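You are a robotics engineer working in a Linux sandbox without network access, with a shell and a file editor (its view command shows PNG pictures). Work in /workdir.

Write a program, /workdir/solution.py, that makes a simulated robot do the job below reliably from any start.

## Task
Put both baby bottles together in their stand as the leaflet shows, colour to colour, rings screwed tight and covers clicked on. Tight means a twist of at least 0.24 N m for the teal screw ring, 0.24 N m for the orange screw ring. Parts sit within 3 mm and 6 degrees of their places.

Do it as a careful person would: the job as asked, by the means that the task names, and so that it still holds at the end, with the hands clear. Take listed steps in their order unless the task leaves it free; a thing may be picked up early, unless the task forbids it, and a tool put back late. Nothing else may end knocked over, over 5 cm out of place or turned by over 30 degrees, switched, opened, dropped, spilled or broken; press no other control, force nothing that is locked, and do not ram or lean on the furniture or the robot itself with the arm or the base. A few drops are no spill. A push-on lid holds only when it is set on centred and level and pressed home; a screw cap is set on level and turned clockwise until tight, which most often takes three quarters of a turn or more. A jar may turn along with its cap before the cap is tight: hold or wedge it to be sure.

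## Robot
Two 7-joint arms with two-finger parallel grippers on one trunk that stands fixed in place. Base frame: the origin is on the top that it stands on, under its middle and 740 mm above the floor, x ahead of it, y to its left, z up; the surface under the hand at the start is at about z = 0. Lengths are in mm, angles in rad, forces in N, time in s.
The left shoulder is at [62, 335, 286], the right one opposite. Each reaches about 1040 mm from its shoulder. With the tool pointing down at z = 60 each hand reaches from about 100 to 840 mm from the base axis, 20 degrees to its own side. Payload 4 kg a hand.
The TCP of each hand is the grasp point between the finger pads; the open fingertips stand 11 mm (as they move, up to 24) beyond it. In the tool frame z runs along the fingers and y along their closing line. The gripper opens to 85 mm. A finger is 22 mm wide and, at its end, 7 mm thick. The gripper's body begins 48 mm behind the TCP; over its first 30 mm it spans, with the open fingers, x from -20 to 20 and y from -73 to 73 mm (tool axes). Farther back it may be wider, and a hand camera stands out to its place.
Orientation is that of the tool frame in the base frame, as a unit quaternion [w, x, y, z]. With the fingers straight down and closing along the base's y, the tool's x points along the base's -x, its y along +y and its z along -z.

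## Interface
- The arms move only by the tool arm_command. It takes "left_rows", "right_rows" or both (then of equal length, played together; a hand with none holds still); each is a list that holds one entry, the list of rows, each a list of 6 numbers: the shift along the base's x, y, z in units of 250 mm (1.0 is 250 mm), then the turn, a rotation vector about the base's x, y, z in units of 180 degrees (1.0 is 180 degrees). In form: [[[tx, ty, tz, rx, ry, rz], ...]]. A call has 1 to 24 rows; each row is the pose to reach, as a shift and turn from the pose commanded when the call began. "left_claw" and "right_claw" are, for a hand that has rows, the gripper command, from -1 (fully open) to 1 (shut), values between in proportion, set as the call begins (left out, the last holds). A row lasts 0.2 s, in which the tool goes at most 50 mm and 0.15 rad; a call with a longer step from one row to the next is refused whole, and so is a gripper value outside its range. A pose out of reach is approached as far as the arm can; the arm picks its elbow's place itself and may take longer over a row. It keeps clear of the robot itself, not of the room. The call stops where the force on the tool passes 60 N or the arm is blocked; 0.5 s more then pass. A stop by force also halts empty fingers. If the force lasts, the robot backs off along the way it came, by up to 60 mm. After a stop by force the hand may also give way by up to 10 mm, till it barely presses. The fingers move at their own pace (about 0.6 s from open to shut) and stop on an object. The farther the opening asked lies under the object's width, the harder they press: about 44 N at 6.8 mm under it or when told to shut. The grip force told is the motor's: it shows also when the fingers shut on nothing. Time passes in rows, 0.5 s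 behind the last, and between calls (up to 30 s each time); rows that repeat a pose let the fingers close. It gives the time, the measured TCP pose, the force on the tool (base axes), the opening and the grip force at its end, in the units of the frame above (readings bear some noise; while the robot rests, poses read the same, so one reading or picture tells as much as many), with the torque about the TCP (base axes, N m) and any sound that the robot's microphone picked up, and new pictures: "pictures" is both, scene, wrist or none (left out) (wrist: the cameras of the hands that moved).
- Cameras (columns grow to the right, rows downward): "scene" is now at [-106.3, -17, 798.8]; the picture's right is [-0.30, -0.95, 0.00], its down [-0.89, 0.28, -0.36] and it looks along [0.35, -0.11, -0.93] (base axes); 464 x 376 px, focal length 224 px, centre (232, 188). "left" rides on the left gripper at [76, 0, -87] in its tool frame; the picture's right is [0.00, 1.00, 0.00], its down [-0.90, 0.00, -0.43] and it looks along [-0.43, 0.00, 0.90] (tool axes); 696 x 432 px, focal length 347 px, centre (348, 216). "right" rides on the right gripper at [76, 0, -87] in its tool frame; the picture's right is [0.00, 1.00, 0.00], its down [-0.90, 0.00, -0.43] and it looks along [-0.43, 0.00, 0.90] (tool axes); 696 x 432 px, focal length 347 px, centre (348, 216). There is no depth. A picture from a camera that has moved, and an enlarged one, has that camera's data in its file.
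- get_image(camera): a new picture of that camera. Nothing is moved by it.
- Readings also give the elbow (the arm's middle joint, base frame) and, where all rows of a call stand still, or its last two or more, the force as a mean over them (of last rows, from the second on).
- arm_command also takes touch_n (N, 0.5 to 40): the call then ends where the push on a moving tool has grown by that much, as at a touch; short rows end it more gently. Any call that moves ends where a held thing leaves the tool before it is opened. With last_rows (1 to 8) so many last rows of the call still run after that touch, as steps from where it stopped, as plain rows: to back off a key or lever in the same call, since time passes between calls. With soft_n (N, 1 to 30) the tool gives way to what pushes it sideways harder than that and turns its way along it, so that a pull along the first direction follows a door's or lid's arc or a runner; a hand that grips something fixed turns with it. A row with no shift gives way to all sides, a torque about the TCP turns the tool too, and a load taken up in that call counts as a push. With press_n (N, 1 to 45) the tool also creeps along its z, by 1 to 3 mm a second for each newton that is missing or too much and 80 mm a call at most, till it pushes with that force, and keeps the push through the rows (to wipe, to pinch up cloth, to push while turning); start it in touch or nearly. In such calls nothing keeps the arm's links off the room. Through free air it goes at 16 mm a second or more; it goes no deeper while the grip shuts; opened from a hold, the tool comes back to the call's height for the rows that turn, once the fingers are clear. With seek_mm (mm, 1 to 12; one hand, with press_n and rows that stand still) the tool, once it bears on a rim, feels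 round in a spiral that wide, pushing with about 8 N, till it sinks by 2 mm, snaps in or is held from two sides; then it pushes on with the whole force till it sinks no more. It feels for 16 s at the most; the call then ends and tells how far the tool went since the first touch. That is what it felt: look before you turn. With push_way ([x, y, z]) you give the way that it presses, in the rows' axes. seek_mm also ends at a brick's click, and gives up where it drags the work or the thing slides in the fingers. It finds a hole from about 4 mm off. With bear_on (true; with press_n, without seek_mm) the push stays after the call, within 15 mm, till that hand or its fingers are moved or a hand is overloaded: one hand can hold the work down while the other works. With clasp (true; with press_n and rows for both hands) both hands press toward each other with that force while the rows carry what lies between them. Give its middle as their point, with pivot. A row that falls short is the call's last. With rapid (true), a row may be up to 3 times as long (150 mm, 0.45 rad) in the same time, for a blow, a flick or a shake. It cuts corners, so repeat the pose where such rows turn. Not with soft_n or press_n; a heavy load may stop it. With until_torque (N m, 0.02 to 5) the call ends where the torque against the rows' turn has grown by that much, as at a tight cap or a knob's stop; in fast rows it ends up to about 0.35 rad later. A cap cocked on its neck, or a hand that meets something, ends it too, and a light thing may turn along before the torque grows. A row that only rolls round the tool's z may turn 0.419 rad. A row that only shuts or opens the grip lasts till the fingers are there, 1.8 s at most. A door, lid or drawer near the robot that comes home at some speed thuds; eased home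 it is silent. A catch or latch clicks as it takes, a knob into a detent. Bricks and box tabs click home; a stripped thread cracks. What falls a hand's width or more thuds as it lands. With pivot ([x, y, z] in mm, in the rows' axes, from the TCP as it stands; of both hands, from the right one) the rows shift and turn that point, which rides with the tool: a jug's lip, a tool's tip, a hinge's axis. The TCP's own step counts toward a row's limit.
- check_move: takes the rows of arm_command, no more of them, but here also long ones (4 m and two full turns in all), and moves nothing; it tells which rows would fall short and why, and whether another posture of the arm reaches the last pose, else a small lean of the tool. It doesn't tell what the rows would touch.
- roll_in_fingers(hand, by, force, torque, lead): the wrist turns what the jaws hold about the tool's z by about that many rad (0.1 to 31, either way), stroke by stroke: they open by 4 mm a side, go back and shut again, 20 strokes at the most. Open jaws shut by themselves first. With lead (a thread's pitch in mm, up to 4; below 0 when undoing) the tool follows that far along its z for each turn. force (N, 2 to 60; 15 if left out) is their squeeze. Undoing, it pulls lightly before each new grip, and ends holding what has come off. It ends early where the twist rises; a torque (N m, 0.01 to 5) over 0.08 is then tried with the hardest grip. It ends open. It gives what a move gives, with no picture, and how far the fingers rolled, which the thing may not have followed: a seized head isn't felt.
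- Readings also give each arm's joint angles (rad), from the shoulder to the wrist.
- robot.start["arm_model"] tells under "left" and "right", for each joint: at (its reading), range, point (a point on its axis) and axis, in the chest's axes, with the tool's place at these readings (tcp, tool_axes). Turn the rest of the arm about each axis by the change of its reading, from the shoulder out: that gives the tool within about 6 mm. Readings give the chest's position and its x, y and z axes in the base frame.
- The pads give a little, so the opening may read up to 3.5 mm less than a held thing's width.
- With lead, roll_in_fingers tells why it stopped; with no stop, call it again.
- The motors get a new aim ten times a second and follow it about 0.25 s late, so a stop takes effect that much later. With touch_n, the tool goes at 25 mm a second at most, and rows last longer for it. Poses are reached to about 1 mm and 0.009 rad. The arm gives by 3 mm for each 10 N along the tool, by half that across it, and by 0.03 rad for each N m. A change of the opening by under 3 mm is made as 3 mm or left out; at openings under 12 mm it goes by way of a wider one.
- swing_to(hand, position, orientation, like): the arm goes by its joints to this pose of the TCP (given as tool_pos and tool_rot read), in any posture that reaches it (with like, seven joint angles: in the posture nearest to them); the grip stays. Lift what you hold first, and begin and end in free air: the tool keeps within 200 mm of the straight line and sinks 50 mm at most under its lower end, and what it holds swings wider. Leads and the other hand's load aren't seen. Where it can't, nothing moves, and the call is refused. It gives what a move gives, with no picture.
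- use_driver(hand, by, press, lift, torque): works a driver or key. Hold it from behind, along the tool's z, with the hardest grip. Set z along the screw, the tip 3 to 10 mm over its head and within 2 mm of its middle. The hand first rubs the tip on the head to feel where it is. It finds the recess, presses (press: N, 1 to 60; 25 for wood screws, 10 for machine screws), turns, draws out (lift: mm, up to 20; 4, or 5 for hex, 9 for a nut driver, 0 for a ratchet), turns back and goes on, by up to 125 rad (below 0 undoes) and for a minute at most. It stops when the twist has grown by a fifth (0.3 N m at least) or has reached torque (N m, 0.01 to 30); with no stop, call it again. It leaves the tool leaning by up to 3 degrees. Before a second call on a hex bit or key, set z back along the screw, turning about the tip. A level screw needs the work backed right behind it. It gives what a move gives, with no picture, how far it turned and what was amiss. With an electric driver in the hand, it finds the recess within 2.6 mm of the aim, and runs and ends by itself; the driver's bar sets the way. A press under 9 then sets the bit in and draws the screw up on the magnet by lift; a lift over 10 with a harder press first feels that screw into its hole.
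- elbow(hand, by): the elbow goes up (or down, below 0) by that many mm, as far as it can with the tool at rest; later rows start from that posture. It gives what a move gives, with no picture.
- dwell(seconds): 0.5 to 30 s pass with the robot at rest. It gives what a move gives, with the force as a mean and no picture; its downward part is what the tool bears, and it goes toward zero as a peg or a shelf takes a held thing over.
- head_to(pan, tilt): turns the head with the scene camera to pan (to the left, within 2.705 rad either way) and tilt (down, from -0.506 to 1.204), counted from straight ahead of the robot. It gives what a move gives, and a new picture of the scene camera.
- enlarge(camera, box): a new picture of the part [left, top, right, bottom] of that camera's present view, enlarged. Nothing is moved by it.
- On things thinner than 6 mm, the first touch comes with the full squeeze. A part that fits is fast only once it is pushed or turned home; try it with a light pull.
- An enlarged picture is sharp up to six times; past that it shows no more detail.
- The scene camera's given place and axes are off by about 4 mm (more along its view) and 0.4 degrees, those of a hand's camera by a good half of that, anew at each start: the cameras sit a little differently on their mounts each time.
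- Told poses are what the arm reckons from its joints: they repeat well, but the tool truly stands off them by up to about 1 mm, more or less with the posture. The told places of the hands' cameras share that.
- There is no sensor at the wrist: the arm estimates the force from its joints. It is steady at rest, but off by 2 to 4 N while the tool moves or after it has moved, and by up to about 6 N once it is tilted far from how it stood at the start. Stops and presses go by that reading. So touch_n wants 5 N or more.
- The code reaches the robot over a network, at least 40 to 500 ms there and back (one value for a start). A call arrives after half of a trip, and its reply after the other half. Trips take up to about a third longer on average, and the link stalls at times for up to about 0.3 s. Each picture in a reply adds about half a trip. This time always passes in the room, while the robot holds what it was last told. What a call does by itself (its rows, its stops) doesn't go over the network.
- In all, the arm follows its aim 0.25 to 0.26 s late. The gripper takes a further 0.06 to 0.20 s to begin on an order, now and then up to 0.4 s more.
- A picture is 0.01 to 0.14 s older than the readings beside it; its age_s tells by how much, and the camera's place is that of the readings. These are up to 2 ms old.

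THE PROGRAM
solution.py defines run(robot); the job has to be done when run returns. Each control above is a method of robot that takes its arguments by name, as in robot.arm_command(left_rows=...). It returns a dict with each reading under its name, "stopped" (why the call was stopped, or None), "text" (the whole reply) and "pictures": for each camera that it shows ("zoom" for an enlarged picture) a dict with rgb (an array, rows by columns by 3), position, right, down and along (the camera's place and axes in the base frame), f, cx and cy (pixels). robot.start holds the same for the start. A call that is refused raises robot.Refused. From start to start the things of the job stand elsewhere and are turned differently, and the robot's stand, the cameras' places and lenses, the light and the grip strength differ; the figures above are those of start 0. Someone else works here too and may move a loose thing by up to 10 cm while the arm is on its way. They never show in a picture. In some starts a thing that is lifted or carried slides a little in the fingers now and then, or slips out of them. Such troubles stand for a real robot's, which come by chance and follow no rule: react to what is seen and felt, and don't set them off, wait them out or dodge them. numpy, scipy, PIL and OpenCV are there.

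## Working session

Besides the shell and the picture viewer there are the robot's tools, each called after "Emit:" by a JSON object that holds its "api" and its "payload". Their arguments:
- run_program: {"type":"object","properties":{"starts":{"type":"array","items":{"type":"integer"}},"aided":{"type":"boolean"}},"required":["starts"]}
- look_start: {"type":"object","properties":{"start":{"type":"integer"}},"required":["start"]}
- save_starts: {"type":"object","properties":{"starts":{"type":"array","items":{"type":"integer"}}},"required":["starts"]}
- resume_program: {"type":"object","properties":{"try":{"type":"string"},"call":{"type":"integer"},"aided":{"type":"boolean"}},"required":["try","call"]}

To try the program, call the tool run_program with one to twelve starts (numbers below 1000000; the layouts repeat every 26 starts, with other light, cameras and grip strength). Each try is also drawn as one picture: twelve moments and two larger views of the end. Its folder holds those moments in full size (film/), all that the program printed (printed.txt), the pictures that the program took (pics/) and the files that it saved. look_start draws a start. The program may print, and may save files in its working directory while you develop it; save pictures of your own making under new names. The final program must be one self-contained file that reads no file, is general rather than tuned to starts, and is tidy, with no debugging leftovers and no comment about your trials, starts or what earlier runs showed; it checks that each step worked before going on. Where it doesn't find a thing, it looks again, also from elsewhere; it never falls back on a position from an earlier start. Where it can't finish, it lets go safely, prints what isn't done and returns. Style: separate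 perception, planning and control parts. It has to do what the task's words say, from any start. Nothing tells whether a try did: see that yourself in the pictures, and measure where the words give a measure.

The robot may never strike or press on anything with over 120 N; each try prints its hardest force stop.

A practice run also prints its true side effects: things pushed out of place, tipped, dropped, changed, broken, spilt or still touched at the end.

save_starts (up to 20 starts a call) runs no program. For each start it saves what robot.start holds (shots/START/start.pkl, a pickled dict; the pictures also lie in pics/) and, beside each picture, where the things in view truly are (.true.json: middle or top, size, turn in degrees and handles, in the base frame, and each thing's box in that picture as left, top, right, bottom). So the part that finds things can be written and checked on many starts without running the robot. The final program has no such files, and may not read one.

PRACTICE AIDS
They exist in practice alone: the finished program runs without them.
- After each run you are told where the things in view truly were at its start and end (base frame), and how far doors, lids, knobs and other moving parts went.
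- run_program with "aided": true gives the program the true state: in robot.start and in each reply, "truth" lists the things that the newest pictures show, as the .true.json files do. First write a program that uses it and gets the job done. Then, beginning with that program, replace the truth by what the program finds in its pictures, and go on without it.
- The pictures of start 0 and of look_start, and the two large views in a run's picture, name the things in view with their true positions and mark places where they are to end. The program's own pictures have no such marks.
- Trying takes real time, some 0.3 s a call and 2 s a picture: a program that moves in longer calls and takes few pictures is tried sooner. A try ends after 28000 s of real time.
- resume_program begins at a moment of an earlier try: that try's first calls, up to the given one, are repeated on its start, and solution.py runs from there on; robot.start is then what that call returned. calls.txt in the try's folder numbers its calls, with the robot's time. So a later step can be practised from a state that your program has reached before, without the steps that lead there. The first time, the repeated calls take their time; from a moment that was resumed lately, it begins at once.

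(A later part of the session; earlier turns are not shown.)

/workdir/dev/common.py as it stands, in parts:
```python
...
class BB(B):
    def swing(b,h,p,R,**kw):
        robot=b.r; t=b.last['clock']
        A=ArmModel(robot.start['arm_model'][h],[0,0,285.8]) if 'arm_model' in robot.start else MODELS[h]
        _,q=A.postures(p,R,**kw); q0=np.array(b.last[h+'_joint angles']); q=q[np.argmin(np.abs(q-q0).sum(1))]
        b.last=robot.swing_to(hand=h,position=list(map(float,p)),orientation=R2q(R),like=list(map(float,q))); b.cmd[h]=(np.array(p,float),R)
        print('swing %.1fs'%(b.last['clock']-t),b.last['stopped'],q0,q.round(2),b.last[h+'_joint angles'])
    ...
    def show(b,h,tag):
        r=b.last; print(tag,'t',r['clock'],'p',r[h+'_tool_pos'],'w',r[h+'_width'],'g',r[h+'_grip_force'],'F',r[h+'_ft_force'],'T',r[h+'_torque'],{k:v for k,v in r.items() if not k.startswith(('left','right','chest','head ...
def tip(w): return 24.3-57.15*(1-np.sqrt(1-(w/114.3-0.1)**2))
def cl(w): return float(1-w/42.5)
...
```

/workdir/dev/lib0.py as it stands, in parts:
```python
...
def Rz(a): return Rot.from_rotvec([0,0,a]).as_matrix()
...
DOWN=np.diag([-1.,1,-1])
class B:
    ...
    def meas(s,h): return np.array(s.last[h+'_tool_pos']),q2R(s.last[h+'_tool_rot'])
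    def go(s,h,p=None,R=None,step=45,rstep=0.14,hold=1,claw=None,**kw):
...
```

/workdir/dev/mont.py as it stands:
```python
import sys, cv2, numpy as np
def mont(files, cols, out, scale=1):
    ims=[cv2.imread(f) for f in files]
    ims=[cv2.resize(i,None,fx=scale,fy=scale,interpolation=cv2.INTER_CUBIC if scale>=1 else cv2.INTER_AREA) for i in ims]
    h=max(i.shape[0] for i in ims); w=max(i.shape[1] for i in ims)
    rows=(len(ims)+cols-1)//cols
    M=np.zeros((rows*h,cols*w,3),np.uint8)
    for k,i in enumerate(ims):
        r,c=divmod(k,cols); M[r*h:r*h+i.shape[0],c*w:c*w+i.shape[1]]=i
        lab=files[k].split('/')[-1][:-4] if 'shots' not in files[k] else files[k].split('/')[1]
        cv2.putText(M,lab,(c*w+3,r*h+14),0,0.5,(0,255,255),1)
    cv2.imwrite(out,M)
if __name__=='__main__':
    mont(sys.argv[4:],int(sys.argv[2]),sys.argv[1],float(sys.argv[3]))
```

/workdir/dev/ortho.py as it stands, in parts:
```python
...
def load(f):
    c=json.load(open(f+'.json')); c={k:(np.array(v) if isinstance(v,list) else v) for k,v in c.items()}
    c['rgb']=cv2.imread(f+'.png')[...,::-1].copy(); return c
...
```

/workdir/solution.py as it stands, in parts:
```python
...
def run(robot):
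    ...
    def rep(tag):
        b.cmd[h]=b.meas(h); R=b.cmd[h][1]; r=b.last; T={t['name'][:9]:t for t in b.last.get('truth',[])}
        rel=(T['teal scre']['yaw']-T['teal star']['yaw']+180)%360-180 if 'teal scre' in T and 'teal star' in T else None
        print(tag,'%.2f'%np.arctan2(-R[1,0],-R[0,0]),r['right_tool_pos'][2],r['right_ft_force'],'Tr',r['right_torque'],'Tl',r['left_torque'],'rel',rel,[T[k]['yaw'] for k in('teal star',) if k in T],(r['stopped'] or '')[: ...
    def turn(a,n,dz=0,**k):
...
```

```bash
cd /workdir; cut -c1-170 runs/017_start10/printed.txt
```

```text
hold -0.40 122.2 [-1.2, 1.0, -0.7] Tr [-0.22, -0.19, -0.15] Tl [0.2, 0.23, 0.32] rel -130.0 [68.0]  []
turn -3.00 118.8 [-0.1, -0.7, 14.4] Tr [-0.36, 0.04, 0.09] Tl [0.17, 0.04, 0.28] rel 84.0 [68.0]  []
turn -3.10 118.7 [-0.4, -2.2, 15.3] Tr [-0.27, 0.06, 0.06] Tl [0.19, 0.13, 0.28] rel 79.0 [68.0]  []
turn 3.09 118.6 [-0.5, -1.8, 14.9] Tr [-0.6, 0.0, 0.2] Tl [0.19, 0.16, 0.22] rel 73.0 [68.0]  []
turn 2.98 118.5 [-1.0, -1.4, 14.7] Tr [-0.55, 0.08, -0.03] Tl [0.23, 0.17, 0.32] rel 67.0 [68.0]  []
turn 2.88 118.4 [-1.7, -0.4, 15.2] Tr [-0.68, -0.08, -0.01] Tl [0.24, 0.19, 0.32] rel 61.0 [68.0]  []
turn 2.78 118.4 [-1.2, -0.7, 14.7] Tr [-0.83, -0.06, -0.09] Tl [0.28, 0.15, 0.34] rel 56.0 [68.0]  []
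turn 2.68 118.3 [-1.4, -1.8, 13.5] Tr [-0.3, -0.05, 0.08] Tl [0.23, 0.18, 0.3] rel 50.0 [68.0]  []
turn 2.58 118.3 [-1.9, -1.4, 16.0] Tr [-0.37, 0.16, 0.07] Tl [0.21, 0.22, 0.3] rel 44.0 [68.0]  []
turn 2.49 118.0 [-0.7, -1.7, 14.5] Tr [-0.36, 0.03, 0.43] Tl [0.2, 0.22, 0.19] rel 39.0 [68.0]  []
turn 2.39 117.5 [-0.8, -2.0, 16.4] Tr [-0.35, 0.1, 0.27] Tl [0.15, 0.21, 0.1] rel 35.0 [68.0]  []
turn 2.30 116.7 [-0.5, -2.5, 13.5] Tr [-0.13, 0.16, 0.49] Tl [0.22, 0.13, -0.11] rel 32.0 [67.0]  []
turn 2.20 115.6 [-0.3, -3.5, 13.3] Tr [0.15, 0.05, 0.58] Tl [0.2, 0.26, -0.22] rel 29.0 [67.0]  []
turn 2.09 113.7 [-1.2, -1.7, 8.6] Tr [-0.15, -0.15, 0.4] Tl [0.29, 0.51, -0.11] rel 28.0 [67.0]  []
turn 2.00 112.1 [-0.4, -2.1, 10.5] Tr [-0.35, -0.09, 0.4] Tl [0.1, 0.06, -0.24] rel 28.0 [67.0]  []
turn 1.89 111.8 [-1.9, -3.2, 11.0] Tr [-0.13, 0.07, 0.43] Tl [0.06, 0.23, -0.07] rel 27.0 [67.0]  []
turn 1.80 111.8 [-2.1, -5.1, 13.0] Tr [-0.37, 0.09, 0.77] Tl [0.11, 0.44, -0.36] rel 27.0 [67.0]  []
turn 1.71 111.6 [-3.5, -5.8, 14.5] Tr [-0.28, 0.19, 0.72] Tl [0.13, 0.13, -0.62] rel 26.0 [65.0]  []
turn 1.60 111.4 [-3.7, -4.3, 12.5] Tr [-0.17, -0.05, 0.67] Tl [0.11, 0.27, -0.49] rel 25.0 [64.0]  []
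turn 1.50 111.5 [-4.7, -3.6, 12.5] Tr [-0.16, -0.06, 0.45] Tl [0.17, 0.32, -0.22] rel 25.0 [64.0]  []
turn 1.56 111.5 [-2.2, -0.2, 7.9] Tr [-0.35, 0.02, -0.52] Tl [0.29, 0.01, 0.83] rel 25.0 [66.0]  []
turn 1.67 111.6 [-1.4, 0.7, 6.5] Tr [-0.05, -0.06, -0.38] Tl [0.29, 0.0, 0.83] rel 26.0 [65.0]  []
turn 1.77 111.6 [-1.6, 1.8, 3.6] Tr [0.1, -0.18, -0.42] Tl [0.4, 0.22, 0.86] rel 25.0 [66.0]  []
turn 1.87 111.7 [-1.6, 2.0, 3.0] Tr [0.07, -0.08, -0.45] Tl [0.23, 0.12, 0.6] rel 26.0 [71.0]  []
turn 1.95 111.7 [-1.8, 3.4, 2.2] Tr [-0.32, 0.01, -0.85] Tl [0.35, 0.1, 1.1] rel 26.0 [73.0]  []
turn 2.06 111.5 [-0.6, 2.2, 3.2] Tr [-0.2, -0.09, -0.87] Tl [0.37, 0.16, 1.08] rel 26.0 [76.0]  []
turn 2.16 111.4 [0.1, 1.5, 2.7] Tr [-0.33, -0.04, -0.46] Tl [0.35, 0.14, 0.98] rel 27.0 [75.0]  []
turn 2.27 111.6 [-1.6, 1.7, 2.8] Tr [-0.27, -0.03, -0.27] Tl [0.32, 0.13, 0.65] rel 26.0 [75.0]  []
turn 2.36 111.6 [-2.6, 2.5, 2.6] Tr [-0.15, -0.28, -0.8] Tl [0.41, 0.23, 0.96] rel 26.0 [76.0]  []
turn 2.46 111.6 [-3.9, 3.0, 3.9] Tr [-0.41, -0.25, -0.82] Tl [0.36, 0.4, 0.96] rel 26.0 [76.0]  []
turn 2.56 111.5 [-2.5, 1.1, 4.5] Tr [-0.23, -0.11, -0.71] Tl [0.21, 0.14, 0.74] rel 27.0 [75.0]  []
turn 2.67 111.5 [0.3, 1.1, 2.7] Tr [-0.43, -0.23, -0.41] Tl [0.29, 0.27, 0.39] rel 27.0 [75.0]  []
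turn 2.76 111.7 [0.0, 1.5, 3.7] Tr [-0.28, -0.17, -0.69] Tl [0.32, 0.03, 0.93] rel 27.0 [76.0]  []
turn 2.85 111.9 [2.3, 1.3, 3.0] Tr [-0.33, -0.03, -0.78] Tl [0.26, -0.07, 1.02] rel 27.0 [76.0]  []
turn 2.96 111.5 [0.5, 2.8, 2.2] Tr [-0.38, -0.19, -0.51] Tl [0.27, 0.18, 0.73] rel 28.0 [75.0]  []
turn 3.07 111.4 [-0.9, 1.3, 4.8] Tr [-0.26, -0.04, -0.32] Tl [0.27, 0.36, 0.49] rel 28.0 [75.0]  []
turn -3.12 111.8 [2.0, 2.8, 3.4] Tr [-0.3, -0.17, -0.74] Tl [0.32, -0.01, 0.9] rel 27.0 [76.0]  []
turn -3.03 111.7 [-0.7, 2.6, 2.8] Tr [-0.05, -0.06, -0.84] Tl [0.23, 0.19, 0.93] rel 28.0 [76.0]  []
turn -2.91 111.5 [-1.5, 1.6, 3.7] Tr [-0.24, -0.16, -0.68] Tl [0.11, 0.05, 0.84] rel 29.0 [75.0]  []
turn -2.81 111.3 [-2.3, 1.2, 4.3] Tr [-0.25, -0.2, -0.32] Tl [0.19, 0.01, 0.92] rel 28.0 [75.0]  []
open -2.81 111.1 [-1.0, -0.1, 1.1] Tr [-0.16, -0.21, 0.2] Tl [0.17, 0.32, 0.24] rel 28.0 [75.0]  []
```

```bash
cd /workdir
sed -n 84,112p runs/016_start10/calls.txt | tr '\n' ';'
cat > dev/body.py <<'E'
def run(robot):
    b=BB(robot); h='right'
    def rep(tag):
        b.cmd[h]=b.meas(h); R=b.cmd[h][1]; r=b.last; T={t['name'][:9]:t for t in b.last.get('truth',[])}
        rel=(T['teal scre']['yaw']-T['teal star']['yaw']+180)%360-180 if 'teal scre' in T and 'teal star' in T else None
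        print(tag,'%.2f'%np.arctan2(-R[1,0],-R[0,0]),r['right_tool_pos'][2],r['right_ft_force'],'Tr',r['right_torque'][2],'Tl',r['left_torque'][2],'rel',rel,[T[k]['yaw'] for k in('teal star',) if k in T],(r['stopped'] or '')[:90],[l for l in r['text'].split('\n') if not l.startswith(('left','right','chest','head','clock','hardest','stops so'))])
    def turn(a,n,dz=0,**k):
        rows=[[0,0,dz*(i+1)/n/250,0,0,-a*(i+1)/n/np.pi] for i in range(n)]
        b.last=robot.arm_command(right_rows=[rows],pictures='wrist',**k); rep('turn')
    az=np.radians(-28); pit=np.radians(6); u=np.array([np.cos(az),np.sin(az),0])
    zt=u*np.cos(pit)-Z*np.sin(pit); xt=u*np.sin(pit)+Z*np.cos(pit); R=np.c_[xt,np.cross(zt,xt),zt]
    p=np.array([587,-61.5,62])-zt*10
    b.go(h,claw=cl(64),hold=3); rep('open')
    b.go(h,[587,-61.5,123],hold=3); rep('open')
    b.go('left',[400,60,330]); b.swing('left',p-zt*55+[0,0,130],R,margin=0.03); b.go('left',p-zt*62+[0,0,60]);b.go('left',p-zt*62); b.go('left',p,step=15,hold=2,pictures='both'); b.show('left','at')
    b.go('left',claw=1,hold=5); b.show('left','hold')
    b.go(h,claw=1,hold=4); rep('grip')
    for i in range(12): turn(-0.05,1)
    for i in range(8): turn(-0.15,1)
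    for i in range(20): turn(0.1,1)
    b.go(h,claw=cl(64),hold=3); rep('open')
E
cat dev/lib0.py dev/kin1.py dev/common.py dev/body.py > solution.py
```

```text
84 151.7 s arm_command;85 154.0 s arm_command;86 157.2 s arm_command;87 160.4 s arm_command;88 161.8 s arm_command;89 163.8 s arm_command;90 165.6 s arm_command;91 166.9 s arm_command;92 168.1 s arm_command;93 169.4 s arm_command;94 170.7 s arm_command;95 172.2 s arm_command;96 173.5 s arm_command;97 174.8 s arm_command;98 176.0 s arm_command;99 177.3 s arm_command;100 178.8 s arm_command;101 180.1 s arm_command;102 181.8 s arm_command;103 183.4 s arm_command;104 184.6 s arm_command;105 185.9 s arm_command;106 187.1 s arm_command;107 188.4 s arm_command;108 189.7 s arm_command;109 192.8 s arm_command;
```

Emit:
{"api": "resume_program", "payload": {"try": "runs/016_start10", "call": 94, "aided": true}}

```text
start 10: the program ran to its end; ended at 233 s after 50 calls; force stops 0; side effects: fb bottle teal is still touched; picture: runs/018_start10/film.png
truly, at the start (base frame, mm): bottle stand middle [633.0, -60.0, 17.0], turned 3.0 degrees; teal star bottle middle [339.0, -102.0, 53.0], turned 89.0 degrees; vent tube middle [433.0, 38.0, 12.0], turned 42.0 degrees; bottle teat middle [696.0, -200.0, 18.0], turned 73.0 degrees; orange star bottle middle [579.0, 115.0, 53.0], turned -22.0 degrees; vent tube middle [834.0, -63.0, 12.0], turned -17.0 degrees; bottle teat middle [493.0, -132.0, 18.0], turned 29.0 degrees; teal screw ring middle [606.0, -221.0, 10.0], turned -96.0 degrees; teal bottle cover middle [196.0, -163.0, 24.0], turned -51.0 degrees; orange screw ring middle [779.0, -207.0, 10.0], turned 11.0 degrees; orange bottle cover middle [750.0, 40.0, 24.0], turned 55.0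 degrees; bottle leaflet middle [484.0, 292.0, 133.0], turned 2.0 degrees; tube holder middle [240.0, -25.0, 33.0], turned -90.0 degrees
truly, at the end (base frame, mm): bottle stand middle [634.0, -59.0, 17.0], turned 3.0 degrees; teal star bottle middle [587.0, -61.0, 60.0], turned -40.0 degrees; vent tube middle [587.0, -61.0, 74.0], turned 12.0 degrees; bottle teat middle [696.0, -200.0, 18.0], turned 73.0 degrees; orange star bottle middle [579.0, 115.0, 53.0], turned -22.0 degrees; vent tube middle [834.0, -63.0, 12.0], turned -17.0 degrees; bottle teat middle [587.0, -61.0, 133.0], turned -99.0 degrees; teal screw ring middle [587.0, -61.0, 111.0], turned -23.0 degrees; teal bottle cover middle [196.0, -163.0, 24.0], turned -51.0 degrees; orange screw ring middle [779.0, -207.0, 10.0], turned 11.0 degrees; orange bottle cover middle [750.0, 40.0, 24.0], turned 55.0 degrees; tube holder middle [240.0, -25.0, 33.0], turned -90.0 degrees; bottle leaflet middle [484.0, 292.0, 133.0], turned 2.0 degrees; tube holder middle [960.0, -25.0, 33.0], turned -90.0 degrees
 []
turn -2.19 111.3 [-1.9, 3.5, 3.5] Tr -0.82 Tl 1.16 rel 10.0 [-36.0]  []
turn -2.12 111.3 [-1.4, 2.4, 3.0] Tr -0.82 Tl 1.03 rel 11.0 [-37.0]  []
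turn -2.07 111.0 [-1.5, 2.1, 2.8] Tr -0.69 Tl 0.91 rel 11.0 [-37.0]  []
turn -2.02 110.8 [-1.7, 1.2, 4.2] Tr -0.39 Tl 0.72 rel 11.0 [-37.0]  []
turn -1.97 110.9 [-0.7, 1.7, 2.1] Tr -0.62 Tl 1.08 rel 11.0 [-37.0]  []
turn -1.92 110.8 [-1.7, 1.1, 4.3] Tr -0.48 Tl 1.0 rel 11.0 [-37.0]  []
turn -1.76 111.4 [-3.7, -1.3, 5.6] Tr 0.1 Tl 0.17 rel 17.0 [-37.0]  []
turn -1.63 111.3 [-0.7, 1.0, 3.1] Tr -0.8 Tl 1.31 rel 17.0 [-36.0]  []
turn -1.47 111.3 [-0.2, 0.4, 4.4] Tr -0.41 Tl 0.96 rel 18.0 [-37.0]  []
turn -1.32 111.6 [0.8, 1.4, 4.7] Tr -0.51 Tl 0.81 rel 18.0 [-37.0]  []
turn -1.17 111.1 [1.6, 0.4, 5.2] Tr -0.64 Tl 0.93 rel 18.0 [-37.0]  []
turn -1.02 111.5 [3.6, 1.1, 3.4] Tr -0.42 Tl 0.68 rel 18.0 [-37.0]  []
turn -0.88 111.5 [0.6, 2.3, 3.3] Tr -0.91 Tl 1.12 rel 18.0 [-36.0]  []
turn -0.72 111.3 [2.0, 1.5, 3.4] Tr -0.58 Tl 0.89 rel 18.0 [-37.0]  []
turn -0.79 111.1 [2.5, 0.2, 2.8] Tr 0.48 Tl -0.29 rel 18.0 [-39.0]  []
turn -0.88 111.0 [0.6, 1.6, 4.0] Tr 0.68 Tl -0.3 rel 18.0 [-39.0]  []
turn -0.97 111.7 [-0.2, 1.3, 4.0] Tr 0.82 Tl -0.72 rel 18.0 [-40.0]  []
turn -1.07 111.8 [1.8, 1.2, 3.1] Tr 0.78 Tl -0.55 rel 18.0 [-42.0]  []
turn -1.18 111.6 [1.0, 1.9, 3.2] Tr 0.66 Tl -0.17 rel 18.0 [-41.0]  []
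turn -1.28 111.4 [0.9, 1.7, 4.0] Tr 0.29 Tl -0.03 rel 18.0 [-41.0]  []
turn -1.37 111.4 [1.2, 0.7, 4.1] Tr 0.69 Tl -0.51 rel 18.0 [-41.0]  []
turn -1.47 111.5 [0.2, 1.8, 3.7] Tr 0.88 Tl -0.77 rel 18.0 [-42.0]  []
turn -1.58 111.2 [-0.4, 1.3, 3.3] Tr 0.56 Tl -0.41 rel 18.0 [-41.0]  []
turn -1.69 111.3 [-1.0, 0.1, 4.7] Tr 0.35 Tl -0.1 rel 18.0 [-41.0]  []
turn -1.78 111.5 [-0.7, 0.4, 5.6] Tr 0.71 Tl -0.52 rel 18.0 [-42.0]  []
turn -1.87 111.4 [-0.9, -1.2, 5.4] Tr 0.89 Tl -0.5 rel 18.0 [-42.0]  []
turn -1.98 111.4 [0.3, 0.3, 4.1] Tr 0.42 Tl -0.27 rel 17.0 [-41.0]  []
turn -2.09 111.2 [-2.0, 0.2, 5.2] Tr 0.5 Tl -0.12 rel 18.0 [-41.0]  []
turn -2.17 111.6 [-0.9, 0.1, 4.9] Tr 0.9 Tl -0.52 rel 18.0 [-42.0]  []
turn -2.27 111.7 [-0.6, 0.1, 3.6] Tr 0.91 Tl -0.64 rel 18.0 [-42.0]  []
turn -2.38 111.5 [-1.3, 0.4, 3.8] Tr 0.51 Tl -0.4 rel 17.0 [-41.0]  []
turn -2.48 111.3 [-1.2, 0.6, 5.1] Tr 0.56 Tl -0.44 rel 18.0 [-41.0]  []
turn -2.57 111.5 [-2.4, 0.3, 5.0] Tr 0.7 Tl -0.51 rel 18.0 [-42.0]  []
turn -2.67 111.6 [-0.2, 2.1, 4.2] Tr 0.95 Tl -0.61 rel 18.0 [-42.0]  []
open -2.66 111.8 [-0.5, 0.7, 0.4] Tr 0.17 Tl 0.2 rel 17.0 [-40.0]  []
```

```bash
cd /workdir; cut -c1-150 runs/018_start10/printed.txt
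```

```text
open -2.50 128.2 [-0.5, 1.2, 0.3] Tr -0.06 Tl 0.08 rel 9.0 [-38.0]  []
SHORT ['clock: 174.4', "right joints allow a turn about the tool's z of: [3.665, -3.491]", 'head pan, tilt: [-0.154, 0.871]', 'hardest press of base, 
open -2.50 108.8 [-0.8, 1.1, -1.1] Tr -0.11 Tl 0.08 rel 9.0 [-38.0]  []
swing 9.3s None [ 0.96   0.311  0.412  1.431 -0.126  1.433  2.594] [1.26 1.   0.59 2.37 2.81 1.42 2.63] [1.271, 1.007, 0.597, 2.37, 2.813, 1.414, 2.62
at t 190.1 p [578.0, -56.9, 63.5] w 85.1 g 0.0 F [-0.3, -0.5, 1.3] T [0.12, 0.16, 0.3] {}
hold t 192.4 p [578.0, -56.8, 63.6] w 52.8 g 34.7 F [-0.6, -0.7, 1.2] T [0.14, 0.15, 0.33] {}
grip -2.50 110.7 [-2.2, 1.8, 1.2] Tr -0.21 Tl 0.39 rel 9.0 [-38.0]  []
turn -2.47 110.8 [-2.9, 2.2, 1.3] Tr -0.6 Tl 0.98 rel 9.0 [-37.0]  []
turn -2.42 110.8 [-1.1, 3.8, 1.1] Tr -0.36 Tl 0.7 rel 9.0 [-37.0]  []
turn -2.37 110.8 [-1.9, 3.8, 2.0] Tr -0.66 Tl 0.93 rel 9.0 [-37.0]  []
turn -2.32 111.1 [-1.1, 3.9, 3.4] Tr -0.62 Tl 0.81 rel 9.0 [-37.0]  []
turn -2.27 111.2 [-0.9, 3.4, 2.8] Tr -0.74 Tl 0.95 rel 10.0 [-37.0]  []
turn -2.23 111.3 [-0.4, 4.1, 2.8] Tr -0.97 Tl 1.11 rel 10.0 [-37.0]  []
turn -2.19 111.3 [-1.9, 3.5, 3.5] Tr -0.82 Tl 1.16 rel 10.0 [-36.0]  []
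turn -2.12 111.3 [-1.4, 2.4, 3.0] Tr -0.82 Tl 1.03 rel 11.0 [-37.0]  []
turn -2.07 111.0 [-1.5, 2.1, 2.8] Tr -0.69 Tl 0.91 rel 11.0 [-37.0]  []
turn -2.02 110.8 [-1.7, 1.2, 4.2] Tr -0.39 Tl 0.72 rel 11.0 [-37.0]  []
turn -1.97 110.9 [-0.7, 1.7, 2.1] Tr -0.62 Tl 1.08 rel 11.0 [-37.0]  []
turn -1.92 110.8 [-1.7, 1.1, 4.3] Tr -0.48 Tl 1.0 rel 11.0 [-37.0]  []
turn -1.76 111.4 [-3.7, -1.3, 5.6] Tr 0.1 Tl 0.17 rel 17.0 [-37.0]  []
turn -1.63 111.3 [-0.7, 1.0, 3.1] Tr -0.8 Tl 1.31 rel 17.0 [-36.0]  []
turn -1.47 111.3 [-0.2, 0.4, 4.4] Tr -0.41 Tl 0.96 rel 18.0 [-37.0]  []
turn -1.32 111.6 [0.8, 1.4, 4.7] Tr -0.51 Tl 0.81 rel 18.0 [-37.0]  []
turn -1.17 111.1 [1.6, 0.4, 5.2] Tr -0.64 Tl 0.93 rel 18.0 [-37.0]  []
turn -1.02 111.5 [3.6, 1.1, 3.4] Tr -0.42 Tl 0.68 rel 18.0 [-37.0]  []
turn -0.88 111.5 [0.6, 2.3, 3.3] Tr -0.91 Tl 1.12 rel 18.0 [-36.0]  []
turn -0.72 111.3 [2.0, 1.5, 3.4] Tr -0.58 Tl 0.89 rel 18.0 [-37.0]  []
turn -0.79 111.1 [2.5, 0.2, 2.8] Tr 0.48 Tl -0.29 rel 18.0 [-39.0]  []
turn -0.88 111.0 [0.6, 1.6, 4.0] Tr 0.68 Tl -0.3 rel 18.0 [-39.0]  []
turn -0.97 111.7 [-0.2, 1.3, 4.0] Tr 0.82 Tl -0.72 rel 18.0 [-40.0]  []
turn -1.07 111.8 [1.8, 1.2, 3.1] Tr 0.78 Tl -0.55 rel 18.0 [-42.0]  []
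turn -1.18 111.6 [1.0, 1.9, 3.2] Tr 0.66 Tl -0.17 rel 18.0 [-41.0]  []
turn -1.28 111.4 [0.9, 1.7, 4.0] Tr 0.29 Tl -0.03 rel 18.0 [-41.0]  []
turn -1.37 111.4 [1.2, 0.7, 4.1] Tr 0.69 Tl -0.51 rel 18.0 [-41.0]  []
turn -1.47 111.5 [0.2, 1.8, 3.7] Tr 0.88 Tl -0.77 rel 18.0 [-42.0]  []
turn -1.58 111.2 [-0.4, 1.3, 3.3] Tr 0.56 Tl -0.41 rel 18.0 [-41.0]  []
turn -1.69 111.3 [-1.0, 0.1, 4.7] Tr 0.35 Tl -0.1 rel 18.0 [-41.0]  []
turn -1.78 111.5 [-0.7, 0.4, 5.6] Tr 0.71 Tl -0.52 rel 18.0 [-42.0]  []
turn -1.87 111.4 [-0.9, -1.2, 5.4] Tr 0.89 Tl -0.5 rel 18.0 [-42.0]  []
turn -1.98 111.4 [0.3, 0.3, 4.1] Tr 0.42 Tl -0.27 rel 17.0 [-41.0]  []
turn -2.09 111.2 [-2.0, 0.2, 5.2] Tr 0.5 Tl -0.12 rel 18.0 [-41.0]  []
turn -2.17 111.6 [-0.9, 0.1, 4.9] Tr 0.9 Tl -0.52 rel 18.0 [-42.0]  []
turn -2.27 111.7 [-0.6, 0.1, 3.6] Tr 0.91 Tl -0.64 rel 18.0 [-42.0]  []
turn -2.38 111.5 [-1.3, 0.4, 3.8] Tr 0.51 Tl -0.4 rel 17.0 [-41.0]  []
turn -2.48 111.3 [-1.2, 0.6, 5.1] Tr 0.56 Tl -0.44 rel 18.0 [-41.0]  []
turn -2.57 111.5 [-2.4, 0.3, 5.0] Tr 0.7 Tl -0.51 rel 18.0 [-42.0]  []
turn -2.67 111.6 [-0.2, 2.1, 4.2] Tr 0.95 Tl -0.61 rel 18.0 [-42.0]  []
open -2.66 111.8 [-0.5, 0.7, 0.4] Tr 0.17 Tl 0.2 rel 17.0 [-40.0]  []
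```

```bash
cd /workdir
cat > dev/body.py <<'E'
def run(robot):
    b=BB(robot); h='left'
    def rep(tag):
        r=b.last; T={t['name'][:11]:t for t in b.last.get('truth',[])}
        print(tag,r['left_tool_pos'],r['left_ft_force'],'w',r['left_width'],r['left_grip_force'],[(T[k]['centre'],T[k]['tilt']) for k in('teal bottle',) if k in T],(r['stopped'] or '')[:90],[l for l in r['text'].split('\n') if not l.startswith(('left','right','chest','head','clock','hardest','stops so'))])
    b.go('right',[589,-60,260]); b.swing('right',[420,-420,300],Rz(0)@DOWN)
    R=Rz(np.radians(-60))@DOWN
    b.swing(h,[196,-163,150],R); b.go(h,[196,-163,60],claw=cl(70),pictures='wrist'); rep('above')
    b.go(h,[196,-163,23],step=15,hold=2,pictures='wrist'); rep('at')
    for w in (55,52): b.go(h,claw=cl(w),hold=4,pictures='wrist'); rep('grip %d'%w)
    b.go(h,[196,-163,200],pictures='wrist'); rep('lift')
    b.go(h,[587,-61,200],hold=2,pictures='wrist'); rep('over')
    b.go(h,[587,-61,150],step=15,hold=2,pictures='wrist'); rep('over')
    for z in (144,141,138,136,134,132,130,128):
        b.go(h,[587,-61,z],step=2,hold=2,pictures='wrist'); rep('down')
        if b.last['left_ft_force'][2]>7: break
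    b.go(h,claw=cl(70),hold=3,pictures='wrist'); rep('open')
    b.go(h,[587,-61,200],hold=2,pictures='wrist'); rep('up')
    b.go(h,claw=1,hold=4,pictures='wrist'); rep('shut')
    b.go(h,[587,-61,170],step=3,touch_n=6,pictures='wrist'); rep('touch')
    for f in (8,14,20,26,32): b.go(h,hold=6,press_n=f,pictures='wrist'); rep('press %d'%f)
    b.go(h,[587,-61,260],hold=2,pictures='wrist'); rep('up')
E
cat dev/lib0.py dev/kin1.py dev/common.py dev/body.py > solution.py
```

```text
(no output)
```

Emit:
{"api": "resume_program", "payload": {"try": "runs/016_start10", "call": 109, "aided": true}}

```text
start 10: the program ran to its end; ended at 243 s after 28 calls; force stops 1, the hardest at 60 N; side effects: fb ring teal is still touched; fb cover teal is still touched; picture: runs/019_start10/film.png
truly, at the start (base frame, mm): bottle stand middle [633.0, -60.0, 17.0], turned 3.0 degrees; teal star bottle middle [339.0, -102.0, 53.0], turned 89.0 degrees; vent tube middle [433.0, 38.0, 12.0], turned 42.0 degrees; bottle teat middle [696.0, -200.0, 18.0], turned 73.0 degrees; orange star bottle middle [579.0, 115.0, 53.0], turned -22.0 degrees; vent tube middle [834.0, -63.0, 12.0], turned -17.0 degrees; bottle teat middle [493.0, -132.0, 18.0], turned 29.0 degrees; teal screw ring middle [606.0, -221.0, 10.0], turned -96.0 degrees; teal bottle cover middle [196.0, -163.0, 24.0], turned -51.0 degrees; orange screw ring middle [779.0, -207.0, 10.0], turned 11.0 degrees; orange bottle cover middle [750.0, 40.0, 24.0], turned 55.0 degrees; bottle leaflet middle [484.0, 292.0, 133.0], turned 2.0 degrees; tube holder middle [240.0, -25.0, 33.0], turned -90.0 degrees
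truly, at the end (base frame, mm): bottle stand middle [634.0, -58.0, 17.0], turned 1.0 degrees; teal star bottle middle [586.0, -59.0, 100.0], turned 123.0 degrees; vent tube middle [586.0, -59.0, 114.0], turned 175.0 degrees; bottle teat middle [696.0, -200.0, 18.0], turned 73.0 degrees; orange star bottle middle [579.0, 115.0, 53.0], turned -22.0 degrees; vent tube middle [834.0, -63.0, 12.0], turned -17.0 degrees; teal screw ring middle [587.0, -60.0, 150.0], turned 132.0 degrees; teal bottle cover middle [587.0, -60.0, 173.0], turned -47.0 degrees; orange screw ring middle [779.0, -207.0, 10.0], turned 11.0 degrees; orange bottle cover middle [750.0, 40.0, 24.0], turned 55.0 degrees; bottle leaflet middle [484.0, 292.0, 133.0], turned 2.0 degrees; tube holder middle [240.0, -25.0, 33.0], turned -90.0 degrees; tube holder middle [960.0, -25.0, 33.0], turned -90.0 degrees
 2.7 [([588.0, -63.0, 139.0], 3)]  []
down [586.6, -61.7, 136.1] [-0.6, 0.8, -1.4] w 53.1 2.3 [([588.0, -63.0, 137.0], 3)]  []
down [586.9, -61.6, 134.1] [-1.2, -0.2, 0.0] w 53.1 2.4 [([587.0, -62.0, 135.0], 2)]  []
down [586.6, -61.8, 132.8] [-1.1, -0.2, 2.2] w 53.1 1.8 [([587.0, -62.0, 134.0], 0)]  []
down [587.0, -61.7, 130.8] [-0.8, -0.7, 2.1] w 53.1 2.5 [([587.0, -62.0, 134.0], 0)]  []
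down [586.9, -61.9, 128.8] [-1.5, -1.2, 1.9] w 53.1 2.6 [([587.0, -62.0, 134.0], 0)]  []
open [586.9, -61.8, 128.3] [-0.7, -1.1, -0.5] w 70.0 0.0 [([587.0, -62.0, 134.0], 0)]  ['heard: snap']
SHORT ['clock: 227.8', 'left hand out of reach, approached as far as the arm can: row 1 (row 1: joint 7 at its end (1 is at the shoulder); short by 11.0 mm and 0.0 rad)', "left joints allow a turn about the tool's z of: [0.0, -6.109]", 'head pan, tilt: [-0.154, 0.871]', 'hardest press of base, trunk or arm so far: 45 N', 'stops so far: 2, the hardest at 60 N']
up [586.8, -60.2, 153.5] [-1.5, 0.2, -0.8] w 70.0 0.1 [([587.0, -62.0, 134.0], 0)]  []
shut [587.0, -60.2, 153.5] [-1.6, 0.3, -0.7] w 53.1 34.9 [([588.0, -61.0, 134.0], 0)]  []
SHORT ['clock: 231.4', 'left hand out of reach, approached as far as the arm can: row 4 (row 4: joint 7 at its end (1 is at the shoulder); short by 4.0 mm and 0.0 rad)', "left joints allow a turn about the tool's z of: [0.0, -6.109]", 'head pan, tilt: [-0.154, 0.871]', 'hardest press of base, trunk or arm so far: 45 N', 'stops so far: 2, the hardest at 60 N']
touch [587.3, -58.9, 160.5] [-0.2, -1.7, -1.1] w 53.1 34.4 [([588.0, -60.0, 141.0], 0)]  []
press 8 [586.6, -59.5, 153.2] [-1.1, 0.8, 7.0] w 53.1 34.9 [([587.0, -60.0, 134.0], 0)]  []
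press 14 [586.9, -60.2, 153.3] [-2.3, 1.7, 13.6] w 53.1 35.0 [([588.0, -61.0, 134.0], 0)]  []
press 20 [587.4, -60.6, 153.2] [-3.5, 1.5, 19.2] w 53.1 34.3 [([588.0, -62.0, 134.0], 0)]  []
press 26 [587.2, -60.7, 146.5] [-2.6, 0.2, 22.8] w 52.8 34.7 [([588.0, -61.0, 134.0], 0)]  []
press 32 [588.0, -61.2, 126.4] [-2.9, -0.2, 19.0] w 52.8 34.8 [([588.0, -61.0, 133.0], 0)]  []
SHORT ['clock: 243.3', 'left hand out of reach, approached as far as the arm can: row 2 (row 2: joint 7 at its end (1 is at the shoulder); short by 9.0 mm and 0.0 rad)', "left joints allow a turn about the tool's z of: [0.0, -6.109]", 'head pan, tilt: [-0.154, 0.871]', 'hardest press of base, trunk or arm so far: 45 N', 'stops so far: 2, the hardest at 60 N']
up [587.0, -60.3, 167.4] [-2.4, -0.5, -1.0] w 52.8 34.7 [([587.0, -60.0, 174.0], 1)]  []
```

```bash
cd /workdir; cut -c1-260 runs/019_start10/printed.txt; ls runs/019_start10/pics | grep png | tr '\n' ' '
```

```text
SHORT ['clock: 194.3', "right joints allow a turn about the tool's z of: [0.0, -6.283]", 'head pan, tilt: [-0.154, 0.871]', 'hardest press of base, trunk or arm so far: 45 N', 'stops so far: 2, the hardest at 60 N']
swing 2.5s None [ 0.817  0.813  0.812  1.042 -0.564  1.48  -3.056] [ 0.75  0.34  1.35  1.73 -0.34  1.35 -2.48] [0.747, 0.326, 1.326, 1.73, -0.326, 1.342, -2.496]
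swing 2.9s None [ 0.764  0.038  0.557  1.431 -0.019  1.686  2.929] [ 1.3   0.62 -0.    1.51 -0.    1.01  2.89] [1.295, 0.625, -0.005, 1.511, 0.0, 1.005, 2.887]
above [196.0, -162.9, 59.6] [-0.1, -0.6, 0.1] w 70.3 0.1 [([196.0, -163.0, 24.0], 0)]  []
at [196.4, -162.5, 22.7] [-0.4, -1.0, 0.9] w 70.3 0.1 [([196.0, -163.0, 24.0], 0)]  []
grip 55 [196.4, -162.5, 22.8] [-0.3, -1.1, 0.9] w 55.1 0.1 [([196.0, -163.0, 24.0], 0)]  []
grip 52 [196.4, -162.5, 22.8] [-0.4, -1.0, 0.9] w 52.8 1.5 [([196.0, -163.0, 24.0], 0)]  []
lift [195.8, -162.3, 200.1] [-0.2, -0.8, 0.4] w 52.8 1.4 [([196.0, -163.0, 201.0], 0)]  []
SHORT ['clock: 211.6', 'left hand out of reach, approached as far as the arm can: row 9 (row 9: joint 7 at its end (1 is at the shoulder); short by 17.0 mm and 0.0 rad)', "left joints allow a turn about the tool's z of: [0.0, -6.109]", 'head pan, tilt: [-0.154
over [570.5, -64.5, 199.9] [-0.3, -0.5, 0.5] w 52.8 1.8 [([571.0, -65.0, 201.0], 0)]  []
SHORT ['clock: 213.0', 'left hand out of reach, approached as far as the arm can: row 4 (row 4: joint 7 at its end (1 is at the shoulder); short by 12.0 mm and 0.017 rad)', "left joints allow a turn about the tool's z of: [0.0, -6.109]", 'head pan, tilt: [-0.1
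over [583.5, -60.3, 161.6] [-1.1, -0.9, 1.4] w 53.1 2.6 [([584.0, -61.0, 163.0], 0)]  []
down [586.8, -61.6, 143.9] [-1.3, 0.3, 0.2] w 53.1 3.3 [([587.0, -62.0, 145.0], 0)]  []
down [586.8, -61.6, 141.3] [-0.7, -0.5, 0.6] w 53.1 2.5 [([588.0, -63.0, 142.0], 3)]  []
down [586.6, -61.6, 137.9] [-0.3, -0.8, -0.1] w 53.1 2.7 [([588.0, -63.0, 139.0], 3)]  []
down [586.6, -61.7, 136.1] [-0.6, 0.8, -1.4] w 53.1 2.3 [([588.0, -63.0, 137.0], 3)]  []
down [586.9, -61.6, 134.1] [-1.2, -0.2, 0.0] w 53.1 2.4 [([587.0, -62.0, 135.0], 2)]  []
down [586.6, -61.8, 132.8] [-1.1, -0.2, 2.2] w 53.1 1.8 [([587.0, -62.0, 134.0], 0)]  []
down [587.0, -61.7, 130.8] [-0.8, -0.7, 2.1] w 53.1 2.5 [([587.0, -62.0, 134.0], 0)]  []
down [586.9, -61.9, 128.8] [-1.5, -1.2, 1.9] w 53.1 2.6 [([587.0, -62.0, 134.0], 0)]  []
open [586.9, -61.8, 128.3] [-0.7, -1.1, -0.5] w 70.0 0.0 [([587.0, -62.0, 134.0], 0)]  ['heard: snap']
SHORT ['clock: 227.8', 'left hand out of reach, approached as far as the arm can: row 1 (row 1: joint 7 at its end (1 is at the shoulder); short by 11.0 mm and 0.0 rad)', "left joints allow a turn about the tool's z of: [0.0, -6.109]", 'head pan, tilt: [-0.154
up [586.8, -60.2, 153.5] [-1.5, 0.2, -0.8] w 70.0 0.1 [([587.0, -62.0, 134.0], 0)]  []
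shut [587.0, -60.2, 153.5] [-1.6, 0.3, -0.7] w 53.1 34.9 [([588.0, -61.0, 134.0], 0)]  []
SHORT ['clock: 231.4', 'left hand out of reach, approached as far as the arm can: row 4 (row 4: joint 7 at its end (1 is at the shoulder); short by 4.0 mm and 0.0 rad)', "left joints allow a turn about the tool's z of: [0.0, -6.109]", 'head pan, tilt: [-0.154,
touch [587.3, -58.9, 160.5] [-0.2, -1.7, -1.1] w 53.1 34.4 [([588.0, -60.0, 141.0], 0)]  []
press 8 [586.6, -59.5, 153.2] [-1.1, 0.8, 7.0] w 53.1 34.9 [([587.0, -60.0, 134.0], 0)]  []
press 14 [586.9, -60.2, 153.3] [-2.3, 1.7, 13.6] w 53.1 35.0 [([588.0, -61.0, 134.0], 0)]  []
press 20 [587.4, -60.6, 153.2] [-3.5, 1.5, 19.2] w 53.1 34.3 [([588.0, -62.0, 134.0], 0)]  []
press 26 [587.2, -60.7, 146.5] [-2.6, 0.2, 22.8] w 52.8 34.7 [([588.0, -61.0, 134.0], 0)]  []
press 32 [588.0, -61.2, 126.4] [-2.9, -0.2, 19.0] w 52.8 34.8 [([588.0, -61.0, 133.0], 0)]  []
SHORT ['clock: 243.3', 'left hand out of reach, approached as far as the arm can: row 2 (row 2: joint 7 at its end (1 is at the shoulder); short by 9.0 mm and 0.0 rad)', "left joints allow a turn about the tool's z of: [0.0, -6.109]", 'head pan, tilt: [-0.154,
up [587.0, -60.3, 167.4] [-2.4, -0.5, -1.0] w 52.8 34.7 [([587.0, -60.0, 174.0], 1)]  []
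149_left.png 150_left.png 151_left.png 152_left.png 153_left.png 154_left.png 156_left.png 157_left.png 158_left.png 159_left.png 160_left.png 161_left.png 162_left.png 163_left.png 165_left.png 166_left.png 167_left.png 168_left.png 169_left.png 170_left.png 171_left.png 172_left.png 174_left.png 175_left.png 176_left.png 
```

```bash
cd /workdir
P=runs/019_start10/pics; python dev/mont.py view/a.png 2 1 $P/149_left.png $P/153_left.png $P/157_left.png $P/165_left.png
```

```text
(no output)
```

View /workdir/view/a.png

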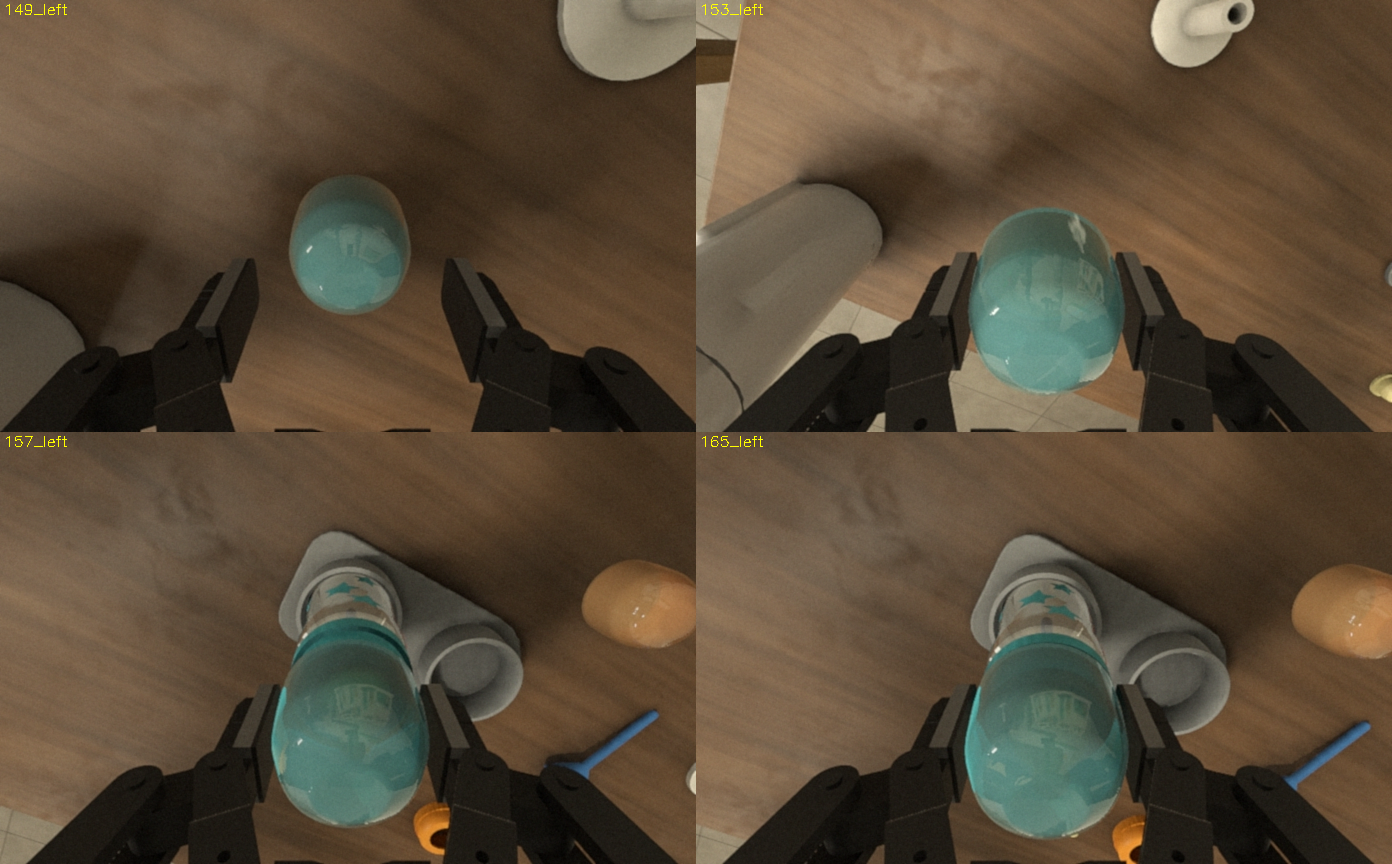

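```bash
cd /workdir; cat dev/list.py | head -20; cat > dev/truth.py <<'E'
import json,glob,numpy as np
def truth(n):
    out=[]
    for f in sorted(glob.glob(f'/workdir/shots/{n}/**/*.true.json',recursive=True)):
        d=json.load(open(f)); d=d if isinstance(d,list) else d.get('things',d)
        for t in d:
            if not any(t['name']==o['name'] and t['centre']==o['centre'] for o in out): out.append(t)
    return out
E
python - <<'E'
import sys; sys.path.insert(0,'/workdir/dev')
from truth import *
S=np.array([[60,330],[60,-330]])
for n in range(26):
    T=truth(n); s=''
    for t in T:
        c=np.array(t['centre'][:2]); d=np.linalg.norm(c-S,axis=1)
        if t['name']=='bottle stand':
            u=np.array([np.cos(np.radians(t['yaw'])),np.sin(np.radians(t['yaw']))])
            s+=' wells '+str([np.linalg.norm(c+k*48*u-S,axis=1).round().astype(int).tolist() for k in(-1,1)])
        if t['name']=='vent tube' and d.min()>650:
            k=d.argmin(); r=c-S[k]; a=(t['yaw']-90-np.degrees(np.arctan2(r[1],r[0]))+180)%360-180
            s+=f' | vent d{d.min():.0f} head {a:.0f}'
        elif d.min()>780 and 'holder' not in t['name'] and 'leaflet' not in t['name']: s+=f" | {t['name'].split()[-1]} {d.min():.0f}"
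    print(n,len(T),s)
print([ (t['name'],t['centre']) for t in truth(3)][:4],[ (t['name'],t['centre']) for t in truth(29)][:4])
E
```

```text
import json,pickle,glob,sys
for s in range(int(sys.argv[1]),int(sys.argv[2])):
    d=pickle.load(open(f'shots/{s}/start.pkl','rb'))
    T={}
    for c in ['scene','left','right']:
        for t in json.load(open(f'shots/{s}/pics/000_{c}.true.json'))['things']:
            T[(t['name'],tuple(t['centre']))]=t
    print('start',s,'head',d['head pan, tilt'],'L',d['left_tool_pos'],'R',d['right_tool_pos'], d['chest position'])
    for k in sorted(T):
        t=T[k]; print('   ',t['name'],t['centre'],t['size'],t['yaw'],t['tilt'])
0 12  wells [[506, 236], [598, 175]]
1 13  wells [[580, 532], [587, 624]] | vent d664 head 65
2 13  wells [[647, 525], [565, 545]] | bottle 837 | vent d662 head 31 | ring 812
3 13  wells [[714, 656], [632, 573]] | vent d668 head -130 | teat 793 | ring 955
4 13  wells [[824, 605], [735, 584]] | vent d820 head -9 | ring 782
5 13  wells [[619, 463], [695, 433]]
6 12  wells [[441, 630], [537, 664]] | vent d878 head -48
7 13  wells [[545, 529], [507, 436]] | vent d969 head -174
8 13  wells [[484, 617], [557, 702]] | vent d971 head 124 | teat 787
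9 13  wells [[734, 705], [646, 626]] | bottle 863
10 13  wells [[656, 589], [732, 678]] | vent d819 head -126
11 13  wells [[675, 686], [597, 600]] | vent d805 head -50 | cover 886
12 13  wells [[733, 511], [643, 446]] | vent d888 head -103
13 13  wells [[693, 848], [597, 783]] | ring 791
14 13  wells [[671, 594], [725, 550]]
15 14  wells [[248, 448], [225, 535]]
16 13  wells [[679, 587], [733, 543]] | vent d834 head 152
17 13  wells [[719, 548], [783, 520]] | vent d712 head 159
18 13  wells [[676, 555], [609, 467]] | cover 797
19 13  wells [[538, 649], [502, 715]] | vent d767 head 151 | ring 825
20 13  wells [[408, 617], [341, 668]] | cover 961
21 14  wells [[383, 547], [288, 543]]
22 13  wells [[560, 579], [613, 674]] | teat 938
23 13  wells [[431, 336], [527, 290]]
24 13  wells [[494, 642], [412, 661]] | vent d714 head -135
25 14  wells [[450, 309], [364, 391]]
[('bottle stand', [610.0, -57.0, 17.0]), ('teal star bottle', [482.0, -317.0, 53.0]), ('vent tube', [337.0, -57.0, 12.0]), ('bottle teat', [305.0, -182.0, 18.0])] [('bottle stand', [610.0, -57.0, 17.0]), ('teal star bottle', [482.0, -317.0, 53.0]), ('vent tube', [337.0, -57.0, 12.0]), ('bottle teat', [305.0, -182.0, 18.0])]
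```

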